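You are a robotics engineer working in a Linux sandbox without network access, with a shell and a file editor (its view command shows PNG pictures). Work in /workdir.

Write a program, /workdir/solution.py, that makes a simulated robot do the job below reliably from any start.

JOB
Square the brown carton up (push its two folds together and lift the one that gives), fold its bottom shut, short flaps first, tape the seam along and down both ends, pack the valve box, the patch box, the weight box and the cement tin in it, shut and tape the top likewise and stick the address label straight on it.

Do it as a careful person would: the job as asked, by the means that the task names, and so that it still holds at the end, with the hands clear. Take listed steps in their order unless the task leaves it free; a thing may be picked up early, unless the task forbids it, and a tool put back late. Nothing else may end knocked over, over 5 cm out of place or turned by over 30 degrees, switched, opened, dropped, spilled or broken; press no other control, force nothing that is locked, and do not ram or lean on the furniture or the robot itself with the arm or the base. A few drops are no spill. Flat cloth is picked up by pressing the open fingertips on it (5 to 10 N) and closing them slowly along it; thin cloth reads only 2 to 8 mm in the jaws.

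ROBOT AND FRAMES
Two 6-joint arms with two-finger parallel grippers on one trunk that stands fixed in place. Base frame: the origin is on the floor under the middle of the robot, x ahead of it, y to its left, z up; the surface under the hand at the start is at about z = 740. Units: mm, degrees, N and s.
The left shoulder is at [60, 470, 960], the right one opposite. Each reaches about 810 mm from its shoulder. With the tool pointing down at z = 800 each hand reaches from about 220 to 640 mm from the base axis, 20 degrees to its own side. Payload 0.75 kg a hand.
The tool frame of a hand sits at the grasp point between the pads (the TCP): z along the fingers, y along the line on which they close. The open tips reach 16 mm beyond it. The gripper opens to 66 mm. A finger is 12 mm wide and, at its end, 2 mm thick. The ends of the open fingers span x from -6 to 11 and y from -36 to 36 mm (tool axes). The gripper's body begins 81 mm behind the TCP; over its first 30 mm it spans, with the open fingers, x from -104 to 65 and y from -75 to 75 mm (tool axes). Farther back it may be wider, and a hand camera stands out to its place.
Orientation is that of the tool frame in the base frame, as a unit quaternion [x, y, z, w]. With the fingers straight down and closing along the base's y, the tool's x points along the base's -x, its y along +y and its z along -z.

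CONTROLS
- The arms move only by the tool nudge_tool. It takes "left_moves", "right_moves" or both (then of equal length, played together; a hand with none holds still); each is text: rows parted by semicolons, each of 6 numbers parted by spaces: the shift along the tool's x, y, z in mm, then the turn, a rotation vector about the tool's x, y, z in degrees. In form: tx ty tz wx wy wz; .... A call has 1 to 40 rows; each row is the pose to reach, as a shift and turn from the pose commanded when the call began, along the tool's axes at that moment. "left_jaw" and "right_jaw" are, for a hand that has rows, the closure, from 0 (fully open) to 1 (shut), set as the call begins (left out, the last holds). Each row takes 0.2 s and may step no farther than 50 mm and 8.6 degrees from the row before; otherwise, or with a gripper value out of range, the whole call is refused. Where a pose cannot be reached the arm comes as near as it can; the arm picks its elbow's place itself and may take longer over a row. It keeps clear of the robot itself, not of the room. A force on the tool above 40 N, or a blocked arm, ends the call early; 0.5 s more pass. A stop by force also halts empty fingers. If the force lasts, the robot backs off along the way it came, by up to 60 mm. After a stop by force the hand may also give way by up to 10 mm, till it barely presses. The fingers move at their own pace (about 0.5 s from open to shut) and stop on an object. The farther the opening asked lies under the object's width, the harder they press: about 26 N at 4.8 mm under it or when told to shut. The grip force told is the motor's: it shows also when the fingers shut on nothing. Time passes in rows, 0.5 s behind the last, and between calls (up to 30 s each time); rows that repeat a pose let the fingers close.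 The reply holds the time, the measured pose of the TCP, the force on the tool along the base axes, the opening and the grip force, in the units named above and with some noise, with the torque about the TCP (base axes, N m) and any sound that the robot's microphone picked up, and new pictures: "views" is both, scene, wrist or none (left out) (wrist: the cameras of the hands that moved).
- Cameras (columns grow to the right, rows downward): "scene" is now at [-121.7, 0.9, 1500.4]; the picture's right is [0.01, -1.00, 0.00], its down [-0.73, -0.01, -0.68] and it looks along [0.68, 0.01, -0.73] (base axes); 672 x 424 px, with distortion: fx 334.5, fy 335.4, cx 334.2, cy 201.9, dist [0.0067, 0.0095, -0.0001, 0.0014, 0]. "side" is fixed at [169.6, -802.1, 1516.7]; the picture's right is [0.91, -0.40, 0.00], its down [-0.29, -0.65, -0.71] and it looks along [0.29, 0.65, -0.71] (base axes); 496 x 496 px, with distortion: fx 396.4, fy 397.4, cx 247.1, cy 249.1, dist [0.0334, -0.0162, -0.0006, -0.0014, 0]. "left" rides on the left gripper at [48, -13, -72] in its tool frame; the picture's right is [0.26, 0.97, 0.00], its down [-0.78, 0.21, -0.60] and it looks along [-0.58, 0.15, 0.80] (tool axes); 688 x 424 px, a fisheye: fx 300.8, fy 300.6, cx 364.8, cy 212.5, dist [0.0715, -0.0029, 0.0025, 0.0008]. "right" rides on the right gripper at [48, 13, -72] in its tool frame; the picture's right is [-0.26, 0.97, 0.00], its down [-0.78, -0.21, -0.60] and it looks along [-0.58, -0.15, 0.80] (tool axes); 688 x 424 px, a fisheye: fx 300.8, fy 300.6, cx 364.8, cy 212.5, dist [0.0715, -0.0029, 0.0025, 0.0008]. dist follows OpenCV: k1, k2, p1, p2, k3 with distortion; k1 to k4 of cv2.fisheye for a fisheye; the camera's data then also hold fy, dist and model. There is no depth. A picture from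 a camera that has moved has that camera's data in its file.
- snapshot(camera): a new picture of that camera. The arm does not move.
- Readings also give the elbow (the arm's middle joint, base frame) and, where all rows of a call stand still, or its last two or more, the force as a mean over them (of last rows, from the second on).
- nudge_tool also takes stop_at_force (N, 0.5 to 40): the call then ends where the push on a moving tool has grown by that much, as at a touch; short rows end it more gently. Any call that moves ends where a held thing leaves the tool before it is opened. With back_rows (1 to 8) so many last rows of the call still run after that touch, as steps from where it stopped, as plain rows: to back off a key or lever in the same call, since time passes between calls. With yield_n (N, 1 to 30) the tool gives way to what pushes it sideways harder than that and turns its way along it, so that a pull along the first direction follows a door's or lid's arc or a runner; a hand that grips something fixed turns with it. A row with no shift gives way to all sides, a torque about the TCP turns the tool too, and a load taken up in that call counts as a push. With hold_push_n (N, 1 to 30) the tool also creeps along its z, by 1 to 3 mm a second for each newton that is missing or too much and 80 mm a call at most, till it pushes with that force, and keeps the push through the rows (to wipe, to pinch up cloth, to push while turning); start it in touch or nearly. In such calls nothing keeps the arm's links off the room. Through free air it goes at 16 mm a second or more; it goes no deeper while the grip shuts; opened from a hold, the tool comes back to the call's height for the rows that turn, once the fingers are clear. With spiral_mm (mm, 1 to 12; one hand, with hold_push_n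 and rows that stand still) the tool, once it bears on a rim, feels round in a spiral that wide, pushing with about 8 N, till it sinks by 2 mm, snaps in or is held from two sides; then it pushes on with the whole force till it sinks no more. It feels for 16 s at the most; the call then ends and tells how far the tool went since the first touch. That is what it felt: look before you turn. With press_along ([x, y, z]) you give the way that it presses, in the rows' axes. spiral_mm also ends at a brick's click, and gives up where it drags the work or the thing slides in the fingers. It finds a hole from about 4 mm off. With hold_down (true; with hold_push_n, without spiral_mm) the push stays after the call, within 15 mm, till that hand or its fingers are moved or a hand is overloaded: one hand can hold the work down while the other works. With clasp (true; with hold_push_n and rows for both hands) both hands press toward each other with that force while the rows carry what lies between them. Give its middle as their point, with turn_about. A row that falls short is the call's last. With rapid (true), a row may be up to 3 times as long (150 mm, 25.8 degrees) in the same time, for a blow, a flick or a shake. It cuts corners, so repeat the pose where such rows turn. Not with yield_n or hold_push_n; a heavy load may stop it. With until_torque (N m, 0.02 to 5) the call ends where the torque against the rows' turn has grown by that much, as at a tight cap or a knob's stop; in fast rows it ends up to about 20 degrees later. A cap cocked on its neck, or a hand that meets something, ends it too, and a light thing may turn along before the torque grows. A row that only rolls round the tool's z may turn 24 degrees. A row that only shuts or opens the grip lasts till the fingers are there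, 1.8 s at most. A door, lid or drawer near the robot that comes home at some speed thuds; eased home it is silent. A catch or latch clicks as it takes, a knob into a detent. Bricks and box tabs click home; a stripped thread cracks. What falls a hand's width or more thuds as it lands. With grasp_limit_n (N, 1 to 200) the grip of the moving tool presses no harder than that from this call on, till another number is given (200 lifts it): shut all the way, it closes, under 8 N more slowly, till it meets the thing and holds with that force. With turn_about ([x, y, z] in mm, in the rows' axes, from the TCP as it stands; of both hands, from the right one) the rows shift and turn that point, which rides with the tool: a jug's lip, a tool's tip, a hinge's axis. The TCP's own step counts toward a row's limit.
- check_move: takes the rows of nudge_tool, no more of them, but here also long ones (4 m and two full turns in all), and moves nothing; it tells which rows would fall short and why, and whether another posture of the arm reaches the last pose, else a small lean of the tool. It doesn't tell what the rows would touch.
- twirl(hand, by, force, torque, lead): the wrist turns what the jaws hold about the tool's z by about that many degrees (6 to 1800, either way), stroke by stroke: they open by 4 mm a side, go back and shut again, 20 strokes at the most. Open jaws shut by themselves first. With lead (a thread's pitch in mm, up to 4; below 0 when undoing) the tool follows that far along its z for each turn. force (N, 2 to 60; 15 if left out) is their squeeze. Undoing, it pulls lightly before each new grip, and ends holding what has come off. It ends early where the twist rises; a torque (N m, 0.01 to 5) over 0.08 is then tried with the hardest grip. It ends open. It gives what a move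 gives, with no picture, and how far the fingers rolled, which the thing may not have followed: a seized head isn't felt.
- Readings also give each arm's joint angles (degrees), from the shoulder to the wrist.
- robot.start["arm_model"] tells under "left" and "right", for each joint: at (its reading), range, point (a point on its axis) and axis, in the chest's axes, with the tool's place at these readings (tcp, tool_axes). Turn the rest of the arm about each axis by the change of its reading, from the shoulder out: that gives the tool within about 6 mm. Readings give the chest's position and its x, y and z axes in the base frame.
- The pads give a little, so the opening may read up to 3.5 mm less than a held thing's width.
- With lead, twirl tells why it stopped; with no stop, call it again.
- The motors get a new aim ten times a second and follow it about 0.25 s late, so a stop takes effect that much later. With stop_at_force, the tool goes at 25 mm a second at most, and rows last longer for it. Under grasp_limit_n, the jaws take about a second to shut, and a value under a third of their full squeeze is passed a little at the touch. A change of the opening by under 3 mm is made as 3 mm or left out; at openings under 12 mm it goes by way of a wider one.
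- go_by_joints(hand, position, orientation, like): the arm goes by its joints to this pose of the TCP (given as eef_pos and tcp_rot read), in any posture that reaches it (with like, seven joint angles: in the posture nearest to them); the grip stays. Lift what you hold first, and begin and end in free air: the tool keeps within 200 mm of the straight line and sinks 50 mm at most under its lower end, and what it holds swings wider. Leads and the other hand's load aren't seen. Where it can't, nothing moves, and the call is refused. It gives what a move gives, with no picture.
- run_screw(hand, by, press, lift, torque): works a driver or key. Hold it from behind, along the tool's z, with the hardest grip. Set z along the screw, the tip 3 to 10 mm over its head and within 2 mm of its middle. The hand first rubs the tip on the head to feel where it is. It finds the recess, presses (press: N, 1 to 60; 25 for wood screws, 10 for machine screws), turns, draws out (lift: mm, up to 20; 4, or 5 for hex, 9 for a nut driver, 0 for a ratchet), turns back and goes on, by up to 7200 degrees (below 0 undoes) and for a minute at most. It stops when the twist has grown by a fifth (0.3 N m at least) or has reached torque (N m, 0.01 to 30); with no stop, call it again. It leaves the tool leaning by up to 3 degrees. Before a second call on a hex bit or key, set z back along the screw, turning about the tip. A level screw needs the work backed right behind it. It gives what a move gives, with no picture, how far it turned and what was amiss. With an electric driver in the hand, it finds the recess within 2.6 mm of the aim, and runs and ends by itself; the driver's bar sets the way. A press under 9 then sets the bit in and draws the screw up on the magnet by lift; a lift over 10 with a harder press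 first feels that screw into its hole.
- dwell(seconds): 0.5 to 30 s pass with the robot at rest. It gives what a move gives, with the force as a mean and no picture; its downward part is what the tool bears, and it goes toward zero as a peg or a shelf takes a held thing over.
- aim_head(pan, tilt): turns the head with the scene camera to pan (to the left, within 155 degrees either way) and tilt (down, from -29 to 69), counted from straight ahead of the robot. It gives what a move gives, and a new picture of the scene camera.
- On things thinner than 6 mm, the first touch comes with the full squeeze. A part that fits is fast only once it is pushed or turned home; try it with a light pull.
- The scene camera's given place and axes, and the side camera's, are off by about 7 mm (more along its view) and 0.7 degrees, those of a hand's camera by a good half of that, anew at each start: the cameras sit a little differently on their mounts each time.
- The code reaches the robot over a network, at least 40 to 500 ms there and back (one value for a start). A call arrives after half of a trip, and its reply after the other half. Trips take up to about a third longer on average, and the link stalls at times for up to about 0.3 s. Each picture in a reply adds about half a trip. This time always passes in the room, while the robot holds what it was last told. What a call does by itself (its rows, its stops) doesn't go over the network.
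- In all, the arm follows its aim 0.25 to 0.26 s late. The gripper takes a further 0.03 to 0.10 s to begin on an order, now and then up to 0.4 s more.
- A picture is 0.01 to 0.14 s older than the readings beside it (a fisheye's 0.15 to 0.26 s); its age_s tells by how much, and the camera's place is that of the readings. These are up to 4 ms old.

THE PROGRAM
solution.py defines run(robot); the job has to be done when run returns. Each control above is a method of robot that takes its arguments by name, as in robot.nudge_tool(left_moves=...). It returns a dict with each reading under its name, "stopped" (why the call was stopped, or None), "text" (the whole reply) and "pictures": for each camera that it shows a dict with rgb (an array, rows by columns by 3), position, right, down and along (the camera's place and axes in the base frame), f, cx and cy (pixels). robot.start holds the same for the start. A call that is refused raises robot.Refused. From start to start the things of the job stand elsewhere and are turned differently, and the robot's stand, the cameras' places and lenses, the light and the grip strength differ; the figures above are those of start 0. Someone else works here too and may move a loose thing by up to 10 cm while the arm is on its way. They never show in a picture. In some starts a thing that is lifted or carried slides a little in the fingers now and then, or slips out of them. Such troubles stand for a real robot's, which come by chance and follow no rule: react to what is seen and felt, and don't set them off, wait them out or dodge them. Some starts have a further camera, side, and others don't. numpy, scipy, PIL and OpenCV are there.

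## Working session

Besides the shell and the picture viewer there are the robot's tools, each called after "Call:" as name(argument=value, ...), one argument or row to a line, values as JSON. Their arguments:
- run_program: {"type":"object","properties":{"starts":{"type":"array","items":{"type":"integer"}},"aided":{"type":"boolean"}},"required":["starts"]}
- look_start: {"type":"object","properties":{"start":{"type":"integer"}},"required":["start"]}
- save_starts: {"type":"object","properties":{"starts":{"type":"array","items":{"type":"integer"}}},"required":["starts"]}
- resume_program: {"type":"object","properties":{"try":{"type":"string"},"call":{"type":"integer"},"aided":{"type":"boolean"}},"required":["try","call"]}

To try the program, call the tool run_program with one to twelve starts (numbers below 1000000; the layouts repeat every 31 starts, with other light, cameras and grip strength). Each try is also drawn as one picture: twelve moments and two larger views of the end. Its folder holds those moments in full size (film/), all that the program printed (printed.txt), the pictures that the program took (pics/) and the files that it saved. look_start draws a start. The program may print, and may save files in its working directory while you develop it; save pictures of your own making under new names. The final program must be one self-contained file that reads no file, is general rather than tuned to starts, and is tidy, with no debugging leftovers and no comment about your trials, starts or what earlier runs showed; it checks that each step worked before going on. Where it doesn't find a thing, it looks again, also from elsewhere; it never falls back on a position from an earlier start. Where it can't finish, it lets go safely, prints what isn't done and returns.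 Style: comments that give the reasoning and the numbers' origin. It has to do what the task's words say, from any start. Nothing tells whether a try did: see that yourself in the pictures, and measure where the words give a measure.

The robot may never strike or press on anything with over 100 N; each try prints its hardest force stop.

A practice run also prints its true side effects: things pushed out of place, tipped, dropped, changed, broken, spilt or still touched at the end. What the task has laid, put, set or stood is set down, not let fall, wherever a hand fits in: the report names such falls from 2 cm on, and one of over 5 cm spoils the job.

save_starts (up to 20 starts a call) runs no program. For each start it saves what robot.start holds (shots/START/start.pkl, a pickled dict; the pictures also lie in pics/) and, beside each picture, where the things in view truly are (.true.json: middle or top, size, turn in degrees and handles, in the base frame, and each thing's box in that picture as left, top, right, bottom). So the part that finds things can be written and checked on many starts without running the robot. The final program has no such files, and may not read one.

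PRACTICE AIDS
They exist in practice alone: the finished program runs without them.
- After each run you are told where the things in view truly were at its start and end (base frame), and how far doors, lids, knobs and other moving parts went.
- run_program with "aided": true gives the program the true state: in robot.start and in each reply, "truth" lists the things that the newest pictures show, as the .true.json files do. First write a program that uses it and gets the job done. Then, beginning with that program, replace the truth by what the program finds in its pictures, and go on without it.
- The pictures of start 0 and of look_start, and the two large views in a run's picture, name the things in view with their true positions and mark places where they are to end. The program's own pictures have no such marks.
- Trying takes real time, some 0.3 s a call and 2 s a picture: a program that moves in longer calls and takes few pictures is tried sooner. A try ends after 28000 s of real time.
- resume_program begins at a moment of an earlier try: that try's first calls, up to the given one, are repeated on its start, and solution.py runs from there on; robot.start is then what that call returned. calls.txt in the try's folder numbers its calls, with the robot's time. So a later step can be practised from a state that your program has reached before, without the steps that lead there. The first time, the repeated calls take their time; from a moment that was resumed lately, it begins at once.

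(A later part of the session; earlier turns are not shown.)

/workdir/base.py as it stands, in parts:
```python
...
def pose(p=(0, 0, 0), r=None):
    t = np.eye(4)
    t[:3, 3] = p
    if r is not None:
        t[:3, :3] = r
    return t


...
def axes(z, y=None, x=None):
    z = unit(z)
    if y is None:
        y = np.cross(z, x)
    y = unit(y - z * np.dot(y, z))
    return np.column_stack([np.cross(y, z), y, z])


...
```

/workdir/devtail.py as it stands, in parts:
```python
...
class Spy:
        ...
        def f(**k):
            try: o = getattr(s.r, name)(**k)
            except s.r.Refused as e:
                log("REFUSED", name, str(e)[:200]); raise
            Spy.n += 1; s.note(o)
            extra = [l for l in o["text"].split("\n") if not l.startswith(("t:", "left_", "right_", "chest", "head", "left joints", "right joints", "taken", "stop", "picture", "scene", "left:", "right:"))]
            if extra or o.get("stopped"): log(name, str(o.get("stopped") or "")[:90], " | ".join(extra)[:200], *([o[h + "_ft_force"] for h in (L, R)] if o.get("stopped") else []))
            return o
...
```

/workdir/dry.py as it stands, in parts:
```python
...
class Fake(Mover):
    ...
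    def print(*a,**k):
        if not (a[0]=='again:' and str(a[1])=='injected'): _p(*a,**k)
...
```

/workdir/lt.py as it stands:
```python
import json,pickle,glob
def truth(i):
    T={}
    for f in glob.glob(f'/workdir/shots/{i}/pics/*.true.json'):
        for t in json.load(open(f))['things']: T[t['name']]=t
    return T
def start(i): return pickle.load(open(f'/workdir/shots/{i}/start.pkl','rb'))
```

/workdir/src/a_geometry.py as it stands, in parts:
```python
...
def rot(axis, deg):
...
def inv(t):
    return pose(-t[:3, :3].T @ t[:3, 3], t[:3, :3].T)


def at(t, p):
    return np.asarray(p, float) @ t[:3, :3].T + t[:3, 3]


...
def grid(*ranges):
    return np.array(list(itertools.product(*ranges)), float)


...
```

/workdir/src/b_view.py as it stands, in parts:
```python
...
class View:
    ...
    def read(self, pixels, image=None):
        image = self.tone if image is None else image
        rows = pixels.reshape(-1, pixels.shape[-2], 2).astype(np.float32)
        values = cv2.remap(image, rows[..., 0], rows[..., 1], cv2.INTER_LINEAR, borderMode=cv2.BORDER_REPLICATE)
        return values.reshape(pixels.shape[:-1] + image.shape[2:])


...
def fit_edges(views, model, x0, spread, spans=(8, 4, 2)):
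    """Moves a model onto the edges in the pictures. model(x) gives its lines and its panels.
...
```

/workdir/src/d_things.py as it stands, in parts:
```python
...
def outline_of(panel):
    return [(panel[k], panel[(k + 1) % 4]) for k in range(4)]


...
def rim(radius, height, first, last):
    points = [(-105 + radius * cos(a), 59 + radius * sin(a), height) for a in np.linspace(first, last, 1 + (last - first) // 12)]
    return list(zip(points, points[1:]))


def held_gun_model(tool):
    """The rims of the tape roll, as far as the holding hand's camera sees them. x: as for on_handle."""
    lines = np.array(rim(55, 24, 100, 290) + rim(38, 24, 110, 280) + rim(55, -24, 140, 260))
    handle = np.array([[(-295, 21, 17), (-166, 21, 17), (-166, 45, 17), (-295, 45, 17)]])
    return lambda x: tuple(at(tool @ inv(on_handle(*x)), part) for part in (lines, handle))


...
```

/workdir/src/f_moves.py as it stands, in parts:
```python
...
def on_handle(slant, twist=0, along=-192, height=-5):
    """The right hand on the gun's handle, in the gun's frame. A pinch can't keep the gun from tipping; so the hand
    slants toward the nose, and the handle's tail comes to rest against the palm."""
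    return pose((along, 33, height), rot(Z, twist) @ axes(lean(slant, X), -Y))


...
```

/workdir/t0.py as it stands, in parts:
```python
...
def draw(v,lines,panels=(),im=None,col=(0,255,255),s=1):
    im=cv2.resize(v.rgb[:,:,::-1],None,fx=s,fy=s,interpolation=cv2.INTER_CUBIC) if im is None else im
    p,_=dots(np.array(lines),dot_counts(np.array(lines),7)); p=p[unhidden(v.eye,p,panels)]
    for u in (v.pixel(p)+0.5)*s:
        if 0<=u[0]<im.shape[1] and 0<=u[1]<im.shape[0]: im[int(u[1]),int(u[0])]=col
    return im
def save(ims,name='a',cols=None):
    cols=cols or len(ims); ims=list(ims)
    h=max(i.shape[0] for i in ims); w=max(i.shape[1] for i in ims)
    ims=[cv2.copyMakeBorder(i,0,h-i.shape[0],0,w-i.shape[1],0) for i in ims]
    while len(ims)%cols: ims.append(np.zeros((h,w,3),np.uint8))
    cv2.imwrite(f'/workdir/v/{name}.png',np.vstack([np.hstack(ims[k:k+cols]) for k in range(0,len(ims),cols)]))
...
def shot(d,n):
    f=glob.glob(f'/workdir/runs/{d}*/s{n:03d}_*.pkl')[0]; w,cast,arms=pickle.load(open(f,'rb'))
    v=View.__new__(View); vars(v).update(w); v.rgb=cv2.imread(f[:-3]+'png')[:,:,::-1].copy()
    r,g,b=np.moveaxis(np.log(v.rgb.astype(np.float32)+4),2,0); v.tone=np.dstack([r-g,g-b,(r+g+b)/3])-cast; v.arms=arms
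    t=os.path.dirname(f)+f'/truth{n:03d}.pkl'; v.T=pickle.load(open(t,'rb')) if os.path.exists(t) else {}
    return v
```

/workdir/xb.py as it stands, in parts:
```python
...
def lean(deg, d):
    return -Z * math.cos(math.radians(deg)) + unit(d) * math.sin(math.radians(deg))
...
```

```bash
cd /workdir; cat t0.py; cat ed.py; cat src/b_view.py
```

```text
import json,glob,pickle,os,sys,time
exec(compile(''.join(open(f).read() for f in sorted(glob.glob('/workdir/src/*.py'))),'src','exec'))
from lt import truth
np.set_printoptions(precision=1,suppress=True,linewidth=200)
def load(f,cast=True):
    f=f[:-4] if f.endswith('.png') else f
    d=json.load(open(f+'.json')); d['rgb']=cv2.imread(f+'.png')[:,:,::-1].copy(); v=View(d)
    if cast: v.tone-=colour_cast([v])
    return v
def draw(v,lines,panels=(),im=None,col=(0,255,255),s=1):
    im=cv2.resize(v.rgb[:,:,::-1],None,fx=s,fy=s,interpolation=cv2.INTER_CUBIC) if im is None else im
    p,_=dots(np.array(lines),dot_counts(np.array(lines),7)); p=p[unhidden(v.eye,p,panels)]
    for u in (v.pixel(p)+0.5)*s:
        if 0<=u[0]<im.shape[1] and 0<=u[1]<im.shape[0]: im[int(u[1]),int(u[0])]=col
    return im
def save(ims,name='a',cols=None):
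    cols=cols or len(ims); ims=list(ims)
    h=max(i.shape[0] for i in ims); w=max(i.shape[1] for i in ims)
    ims=[cv2.copyMakeBorder(i,0,h-i.shape[0],0,w-i.shape[1],0) for i in ims]
    while len(ims)%cols: ims.append(np.zeros((h,w,3),np.uint8))
    cv2.imwrite(f'/workdir/v/{name}.png',np.vstack([np.hstack(ims[k:k+cols]) for k in range(0,len(ims),cols)]))
def crop(v,im,c,w=130,h=80,s=1):
    u=(v.pixel(np.array(c,float))*s).astype(int); w*=s; h*=s
    return cv2.copyMakeBorder(im,h,h,w,w,0)[max(0,u[1]):u[1]+2*h,max(0,u[0]):u[0]+2*w]
def survey(d):
    vs,casts,T=pickle.load(open(f'/workdir/runs/{d}/survey.pkl','rb')); out=[]
    names=[L,R]*2+['scene']+[L,R]*6+['scene']*9
    for w,name in zip(vs,names):
        v=View.__new__(View); vars(v).update(w); r,g,b=np.moveaxis(np.log(v.rgb.astype(np.float32)+4),2,0)
        v.tone=np.dstack([r-g,g-b,(r+g+b)/3])-casts[name]; v.name=name; out.append(v)
    A={}
    for f in sorted(glob.glob(f'/workdir/runs/{d}/truth*.pkl')): A.update(pickle.load(open(f,'rb')))
    return out,A
def shot(d,n):
    f=glob.glob(f'/workdir/runs/{d}*/s{n:03d}_*.pkl')[0]; w,cast,arms=pickle.load(open(f,'rb'))
    v=View.__new__(View); vars(v).update(w); v.rgb=cv2.imread(f[:-3]+'png')[:,:,::-1].copy()
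    r,g,b=np.moveaxis(np.log(v.rgb.astype(np.float32)+4),2,0); v.tone=np.dstack([r-g,g-b,(r+g+b)/3])-cast; v.arms=arms
    t=os.path.dirname(f)+f'/truth{n:03d}.pkl'; v.T=pickle.load(open(t,'rb')) if os.path.exists(t) else {}
    return v
def sub(f,a,b):
    f='/workdir/src/'+[n for n in __import__('os').listdir('/workdir/src') if n[0]==f][0] if len(f)==1 else f
    s=open(f).read(); assert s.count(a)==1,(f,s.count(a),a); open(f,'w').write(s.replace(a,b))
def cut(f,a,b,new):
    f='/workdir/src/'+[n for n in __import__('os').listdir('/workdir/src') if n[0]==f][0] if len(f)==1 else f
    s=open(f).read(); assert s.count(a)==1,(f,s.count(a),a); i=s.index(a); j=s.index(b,i+1) if b else len(s); open(f,'w').write(s[:i]+new+s[j:])


# ---------------------------------------------------------------- pictures

# Colours are taken as (log R/G, log G/B, mean log): the first two hardly change with light and shade.
# The bench's wood is at this place when grey is at (0, 0); each camera's colour cast is reckoned from it.
WOOD = vec(0.20, 0.31)


class View:
    """One picture with its camera's model."""

    def __init__(self, picture):
        self.rgb = picture["rgb"]
        u, _, vt = np.linalg.svd(np.column_stack([picture["right"], picture["down"], picture["along"]]))
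        self.pose = pose(picture["position"], u @ vt)
        self.f = vec(picture["f"], picture.get("fy", picture["f"]))
        self.c = vec(picture["cx"], picture["cy"])
        self.k = np.array(picture.get("dist", np.zeros(5)), float)
        self.fisheye = picture.get("model") == "fisheye"
        r, g, b = np.moveaxis(np.log(self.rgb.astype(np.float32) + 4), 2, 0)
        self.tone = np.dstack([r - g, g - b, (r + g + b) / 3])

    @property
    def eye(self):
        return self.pose[:3, 3]

    def _bend(self, a):
        k = self.k
        return a * (1 + k[0] * a ** 2 + k[1] * a ** 4 + k[2] * a ** 6 + k[3] * a ** 8)

    def _warp(self, x, y):
        k = self.k
        r2 = np.minimum(x * x + y * y, 4.0)
        g = 1 + r2 * (k[0] + r2 * (k[1] + r2 * k[4]))
        return (x * g + 2 * k[2] * x * y + k[3] * (r2 + 2 * x * x),
                y * g + k[2] * (r2 + 2 * y * y) + 2 * k[3] * x * y)

    def pixel(self, points):
        x, y, z = np.moveaxis(at(inv(self.pose), points), -1, 0)
        if self.fisheye:
            r = np.hypot(x, y) + 1e-9
            g = self._bend(np.minimum(np.arctan2(r, z), 1.7)) / r
            u, v = x * g, y * g
        else:
            z = np.maximum(z, 1.0)
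            u, v = self._warp(x / z, y / z)
        return np.stack([u, v], -1) * self.f + self.c

    def ray(self, pixels):
        u, v = np.moveaxis((np.asarray(pixels, float) - self.c) / self.f, -1, 0)
        if self.fisheye:
            a = r = np.hypot(u, v) + 1e-9
            for _ in range(12):
                a = a - 0.8 * (self._bend(a) - r)
            d = np.stack([u / r * np.sin(a), v / r * np.sin(a), np.cos(a)], -1)
        else:
            x, y = u, v
            for _ in range(8):
                a, b = self._warp(x, y)
                x, y = x + u - a, y + v - b
            d = np.stack([x, y, np.ones_like(x)], -1)
            d /= np.linalg.norm(d, axis=-1, keepdims=True)
        return d @ self.pose[:3, :3].T

    def at_height(self, pixels, z):
        d = self.ray(pixels)
        return self.eye + d * ((z - self.eye[2]) / np.minimum(d[..., 2], -1e-3))[..., None]

    def holds(self, pixels, margin=2):
        return np.all((pixels > margin) & (pixels < vec(*self.rgb.shape[1::-1]) - 1 - margin), -1)

    def read(self, pixels, image=None):
        image = self.tone if image is None else image
        rows = pixels.reshape(-1, pixels.shape[-2], 2).astype(np.float32)
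        values = cv2.remap(image, rows[..., 0], rows[..., 1], cv2.INTER_LINEAR, borderMode=cv2.BORDER_REPLICATE)
        return values.reshape(pixels.shape[:-1] + image.shape[2:])


def colour_cast(views):
    """What a camera adds to the tones, from the warm part of what it shows of the bench."""
    bench = grid(range(310, 620, 6), range(-700, 330, 6), [TABLE])
    tones = np.vstack([v.read(p[v.holds(p)]) for v in views for p in [v.pixel(bench)] if v.holds(p).any()])
    wood = tones[tones[:, :2].sum(1) > 0.25]
    return (np.median(wood, 0) - vec(*WOOD, 0)).astype(np.float32)


def colour_mask(view, name):
    """Bounds between the printed colours and the wood, which lie 0.3 or more apart in tone."""
    u, v, light = np.moveaxis(cv2.GaussianBlur(view.tone, (0, 0), 0.6), 2, 0)
    # Deep shade is grainy, so a stronger colour is asked for there.
    shade = np.maximum(0, -1.2 - light)
    return {"green": (u < -0.15 - 0.3 * shade) & (v > -0.02 + 0.1 * shade),
            "blue": (u < -0.08) & (v < -0.2 - 0.3 * shade),
            "red": (u > 0.36) & (v < 0.02 + 0.45 * u - 0.1 * u * u),
            "yellow": (v > 0.62) & (u < 0.04 + 0.25 * v) & (u > -0.1),
            "white": (light > 0.1) & (u < 0.13) & (u > -0.2) & (v < 0.16) & (v > -0.2),
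            "wood": (np.abs(u - WOOD[0]) < 0.12) & (np.abs(v - WOOD[1]) < 0.17) & (light > -1.1)}[name]


def disc(size):
    return cv2.getStructuringElement(cv2.MORPH_ELLIPSE, (int(size) | 1,) * 2)


def blobs(view, name, with_print=0):
    """Outlines (pixels) of the patches of a colour. White that touches one and reaches no farther than with_print
    pixels from it is print, and belongs to it."""
    mask = colour_mask(view, name).astype(np.uint8)
    mask &= cv2.morphologyEx(mask, cv2.MORPH_OPEN, np.ones((2, 2), np.uint8))
    if with_print:
        away = cv2.distanceTransform(1 - mask, cv2.DIST_L2, 3)
        whites, count = ndimage.label(colour_mask(view, "white"))
        index = np.arange(count + 1)
        belongs = (ndimage.minimum(away, whites, index) < 4.5) & (ndimage.maximum(away, whites, index) < with_print) & (index > 0)
        mask |= belongs[whites]
    count, groups = cv2.connectedComponents(cv2.dilate(mask, disc(5 if view.fisheye else 3)))
    groups *= mask
    found = [np.argwhere(groups == k)[:, ::-1] for k in np.flatnonzero(np.bincount(groups.ravel(), minlength=count) > 25) if k]
    return [cv2.convexHull(p.astype(np.int32))[:, 0].astype(float) for p in found]


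def fit_outline(view, outline, shape, guesses, spread):
    """Fits a convex shape to a patch: in each of 24 directions both must reach equally far.

    shape(x) gives the shape's corners. Returns x and the mean miss in mm."""
    rays = view.ray(outline)
    frame = axes(rays.mean(0), view.pose[:3, 1])
    compass = ring(0, 0, 1, [0], 24)[:, :2].T

    def reach(directions):
        p = directions @ frame
        return (p[:, :2] / p[:, 2:] @ compass).max(0)

    seen = reach(rays) + 0.5 / view.f[0]
    far = norm(shape(guesses[0]).mean(0) - view.eye)
    blur = max(1.0, 0.6 * far / view.f[0])

    def fit(x0):
        def misses(x):
            return np.r_[far * (reach(shape(x) - view.eye) - seen), (x - x0) / spread]
        result = least_squares(misses, x0, loss="soft_l1", f_scale=blur, max_nfev=30)
        return result.x, float(np.abs(result.fun[:24]).mean())

    return min((fit(np.array(x0, float)) for x0 in guesses), key=lambda f: f[1])


# ---------------------------------------------------------------- models of flat panels, fitted by their edges

def dots(lines, counts):
    """Points spread along lines (n x 2 x 3), and the lines' directions there."""
    which = np.repeat(np.arange(len(lines)), counts)
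    share = np.concatenate([(np.arange(n) + 1.0) / (n + 1) for n in counts])[:, None]
    run = (lines[:, 1] - lines[:, 0])[which]
    return lines[which, 0] + share * run, run / np.linalg.norm(run, axis=1, keepdims=True)


def dot_counts(lines, step):
    return np.maximum(2, np.linalg.norm(lines[:, 1] - lines[:, 0], axis=1) // step).astype(int)


def unhidden(eye, points, panels):
    """Which points no panel (a parallelogram of four corners) hides. A panel doesn't hide what lies on it."""
    free = np.ones(len(points), bool)
    sight = points - eye
    far = np.linalg.norm(sight, axis=1)
    for corner, a, _, b in panels:
        frame = np.linalg.inv(np.column_stack([a - corner, b - corner, unit(np.cross(a - corner, b - corner))]))
        e, d = frame @ (eye - corner), sight @ frame.T
        s = -e[2] / np.where(np.abs(d[:, 2]) < 1e-9, 1e-9, d[:, 2])
        hit = e[:2] + s[:, None] * d[:, :2]
        free &= ~((s > 0) & ((1 - s) * far > 6) & np.all((hit > 0) & (hit < 1), 1))
    return free


# Card against wood differs little in hue and card against card not at all, so hue counts double and light counts.
EDGE_WEIGHTS = np.float32([2.5, 1.5, 1.0])


def is_robot(tones):
    """The arms are dark and grey."""
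    return (tones[..., 2] < -0.35) & (tones[..., 0] + tones[..., 1] < 0.2)


def across(view, points, along):
    pixels = view.pixel(points)
    d = view.pixel(points + along) - pixels
    d /= np.linalg.norm(d, axis=1, keepdims=True) + 1e-9
    return pixels, d, d[:, ::-1] * (-1, 1)


def edge_marks(view, pixels, tangent, normal, span):
    """Across each point: where the tone changes fastest (pixels off), and how much each such place counts."""
    steps = np.arange(-span - 3, span + 3.1)
    spots = (pixels[:, None, None] + steps[None, :, None, None] * normal[:, None, None]
             + vec(-2, -1, 0, 1, 2)[None, None, :, None] * tangent[:, None, None])
    tones = view.read(spots.reshape(len(pixels), -1, 2)).reshape(len(pixels), len(steps), 5, 3).mean(2)
    slope = np.linalg.norm(ndimage.gaussian_filter1d(tones, 0.8, 1, order=1) * EDGE_WEIGHTS, axis=2)
    before, here, after = slope[:, 2:-4], slope[:, 3:-3], slope[:, 4:-2]
    peak = (here >= before) & (here > after)
    offsets = steps[3:-3] + np.clip((after - before) / (2 * (2 * here - before - after) + 1e-6), -0.5, 0.5)
    hidden = is_robot(tones[:, :-6]) & is_robot(tones[:, 6:])
    return offsets, peak * ~hidden * here ** 2 / (here ** 2 + 0.06 ** 2), ~hidden[:, span]


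def fit_edges(views, model, x0, spread, spans=(8, 4, 2)):
    """Moves a model onto the edges in the pictures. model(x) gives its lines and its panels.

    Every edge near a model point pulls, in a window that narrows, so that wood grain and print are outvoted.
    Returns x and how well the visible points lie on edges (0 to 1)."""
    x0, spread = np.array(x0, float), np.array(spread, float)
    x, counts, support = x0.copy(), dot_counts(model(x0)[0], 7), 0.0
    for span in spans:
        lines, panels = model(x)
        points, along = dots(lines, counts)
        moved = [dots(model(x + 0.1 * e)[0], counts)[0] for e in np.eye(len(x))]
        slopes, offsets, weights = [], [], []
        for view in views:
            pixels, tangent, normal = across(view, points, along)
            use = np.flatnonzero(unhidden(view.eye, points, panels) & view.holds(pixels, 4))
            if len(use):
                off, weight, free = edge_marks(view, pixels[use], tangent[use], normal[use], span)
                slope = np.column_stack([np.sum((view.pixel(m) - pixels) * normal, 1) / 0.1 for m in moved])
                slopes.append(slope[use][free])
                offsets.append(off[free])
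                weights.append(weight[free])
        if sum(map(len, slopes)) < 15:
            return x, 0.0
        slopes, offsets, weights = np.vstack(slopes), np.vstack(offsets), np.vstack(weights)
        step = np.zeros(len(x))
        for width in np.geomspace(span / 2, max(0.8, span / 5), 10):
            pull = weights * np.exp(-0.5 * ((offsets - (slopes @ step)[:, None]) / width) ** 2)
            share = pull / (pull.sum(1, keepdims=True) + 0.25)
            # Neighbouring points see the same edge, so four of them count as one against the first guess.
            firm, aim = share.sum(1) / (4 * width ** 2), (share * offsets).sum(1) / (4 * width ** 2)
            step = np.linalg.solve((slopes.T * firm) @ slopes + np.diag(spread ** -2),
                                   slopes.T @ aim + (x0 - x) / spread ** 2)
        x, support = x + step, float(pull.max(1).mean())
    return x, support


def edge_maps(view):
    """For eight directions, how strong an edge runs that way near each pixel; and how rough the picture is there."""
    tone = cv2.GaussianBlur(view.tone, (0, 0), 1.0) * EDGE_WEIGHTS
    gx, gy = cv2.Sobel(tone, -1, 1, 0) / 8, cv2.Sobel(tone, -1, 0, 1) / 8
    maps = []
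    for k in range(8):
        c, s = cos(22.5 * k), sin(22.5 * k)
        net = np.linalg.norm(c * gx + s * gy, axis=2) - np.linalg.norm(c * gy - s * gx, axis=2)
        net = np.maximum(net, 0) ** 2
        maps.append(cv2.GaussianBlur(net / (net + 0.05 ** 2), (0, 0), 1.2))
    rough = cv2.GaussianBlur(np.hypot(gx[..., 2], gy[..., 2]), (0, 0), 1.5)
    warm = view.tone[..., 0] + view.tone[..., 1]
    rough = np.where(is_robot(view.tone), 0.5, np.maximum(rough / (rough + 0.015), warm < 0.2))
    return np.array(maps), rough


def search_edges(view, model, x0, reach, turn, keep=3):
    """The best rough places (x, y and yaw, the first three of x) of a plain brown model: edges on its lines,
    and no texture on its panels."""
    maps, rough = edge_maps(view)
    limit = np.array(rough.shape[::-1]) - 1
    shifts = grid(np.arange(-reach[0], reach[0] + 1, 6), np.arange(-reach[1], reach[1] + 1, 6), [0])
    found = []
    for yaw in np.arange(-turn, turn + 1, 3):
        x = np.array(x0, float)
        x[2] += yaw
        lines, panels = model(x)
        points, along = dots(lines, dot_counts(lines, 22))
        use = unhidden(view.eye, points, panels)
        normal = across(view, points[use], along[use])[2]
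        way = np.round(np.degrees(np.arctan2(normal[:, 1], normal[:, 0])) / 22.5).astype(int) % 8
        inner = np.array([c + i * (a - c) + j * (b - c) for c, a, _, b in panels for i in (0.15, 0.5, 0.85) for j in (0.2, 0.8)])
        inner = inner[unhidden(view.eye, inner, panels)]
        u, v = np.moveaxis(np.clip(view.pixel(shifts[:, None] + np.vstack([points[use], inner])) + 0.5, 0, limit).astype(int), 2, 0)
        n = len(way)
        score = maps[way, v[:, :n], u[:, :n]].mean(1) - 0.6 * rough[v[:, n:], u[:, n:]].mean(1)
        for k in np.argsort(-score)[:20]:
            found.append((score[k], np.r_[x[:2] + shifts[k, :2], x[2:]]))
    best = []
    for _, x in sorted(found, key=lambda f: -f[0]):
        if len(best) < keep and all(norm((x - other)[:3] * (1, 1, 2)) > 13 for other in best):
            best.append(x)
    return best


def locate(view, model, guesses, reach, turn, spread):
    """Searches round each guess and fits the model. Returns x and its support."""
    fits = [fit_edges([view], model, x, spread, (5, 3)) for guess in guesses for x in search_edges(view, model, guess, reach, turn)]
    return max((fit_edges([view], model, x, spread, (4, 2, 2)) for x, _ in sorted(fits, key=lambda f: -f[1])[:2]), key=lambda f: f[1])
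```

```bash
cd /workdir; cat > t34.py <<'E'
exec(open('t0.py').read())
def model5(tool):
    lines = np.array(rim(55, 24, 100, 290) + rim(38, 24, 110, 280) + rim(55, -24, 140, 260))
    hb=np.array([(-295, 22, 17), (-168, 22, 17), (-168, 44, 17), (-295, 44, 17)])
    handle = np.array([[(-295, 21, 17), (-166, 21, 17), (-166, 45, 17), (-295, 45, 17)]])
    return lambda x: tuple(at(tool @ inv(H5(*x)), part) for part in (lines, handle))
def H5(slant,twist,along,height,tx=0):
    return pose((along,33,height), axes(lean(slant,X),-Y)@rot(Z,-twist)@rot(X,tx))
ims=[]
for d,n in (('108',253),('108',266),('108',273),('108',342),('108',620),('108',637)):
    v=shot(d,n); tool=v.arms[R]
    m4=held_gun_model(tool); m5=model5(tool)
    x,s=max((fit_edges([v],m4,g,(4,5,5,5),(24,12,6,3)) for g in grid((37,43,49),range(-16,13,4),[-196],(-20,-14,-8,-2))),key=lambda f:f[1])
    y,t=max((fit_edges([v],lambda x:m5((*x,0)),g,(4,5,5,5),(24,12,6,3)) for g in grid((37,43,49),range(-16,17,4),[-196],(-20,-14,-8,-2))),key=lambda f:f[1])
    z,u=max((fit_edges([v],m5,g,(4,5,5,5,4),(24,12,6,3)) for g in grid((43,49),range(-16,17,4),[-196],(-14,-8),(-6,0,6))),key=lambda f:f[1])
    print(n,x,'%.2f'%s,'| toolz',y,'%.2f'%t,'| 5',z,'%.2f'%u, (inv(H5(*z)))[:3,3], inv(on_handle(*x))[:3,3])
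    im=draw(v,*m4(x)); im=draw(v,*m5(z),im=im,col=(0,255,0))
    hl=at(tool@inv(H5(*z)),np.array(outline_of(np.array([(-295, 22, 17), (-168, 22, 17), (-168, 44, 17), (-295, 44, 17)]))))
    im=draw(v,hl,im=im,col=(255,255,0))
    ims.append(im[:300,:480])
save(ims,cols=3)
E
python3 t34.py
```

```text
253 [  45.8   -0.5 -198.5  -14.3] 0.76 | toolz [  45.4   -0.4 -198.6  -14.2] 0.74 | 5 [  45.     0.8 -195.1  -16.4    2.3] 0.80 [149.1  40.2 124.7] [148.9  31.3 132.4]
266 [  34.1   14.1 -190.2  -20.6] 0.55 | toolz [  38.     7.9 -195.5  -14.9] 0.78 | 5 [  38.1    7.1 -197.9  -12.7   -2. ] 0.81 [158.3  49.1 113.8] [157.7  78.2  81.8]
273 [  44.5    3.5 -201.6  -14. ] 0.41 | toolz [  37.8    7.9 -195.5  -15. ] 0.74 | 5 [  38.1    7.1 -197.5  -13.2   -1.8] 0.75 [158.3  49.7 113. ] [151.9  45.2 129.7]
342 [  48.6   -0.9 -200.1   -8.9] 0.78 | toolz [  48.3   -0.8 -199.7   -9.3] 0.67 | 5 [  48.1    0.4 -196.7  -11.     1.4] 0.83 [139.4  37.4 138.2] [139.4  29.8 144.5]
620 [  46.8   -0.5 -196.9  -12.8] 0.83 | toolz [  46.5   -0.3 -196.7  -12.9] 0.75 | 5 [  46.9   -0.1 -196.9  -12.6   -0.7] 0.87 [143.8  31.1 135.6] [144.3  31.4 134.9]
637 [  48.5    1.5 -196.6  -13.2] 0.83 | toolz [  49.5    1.4 -196.4  -13.3] 0.77 | 5 [  48.5    1.1 -196.6  -13.1    0.9] 0.84 [139.3  37.8 138.1] [139.6  38.  137.7]
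```

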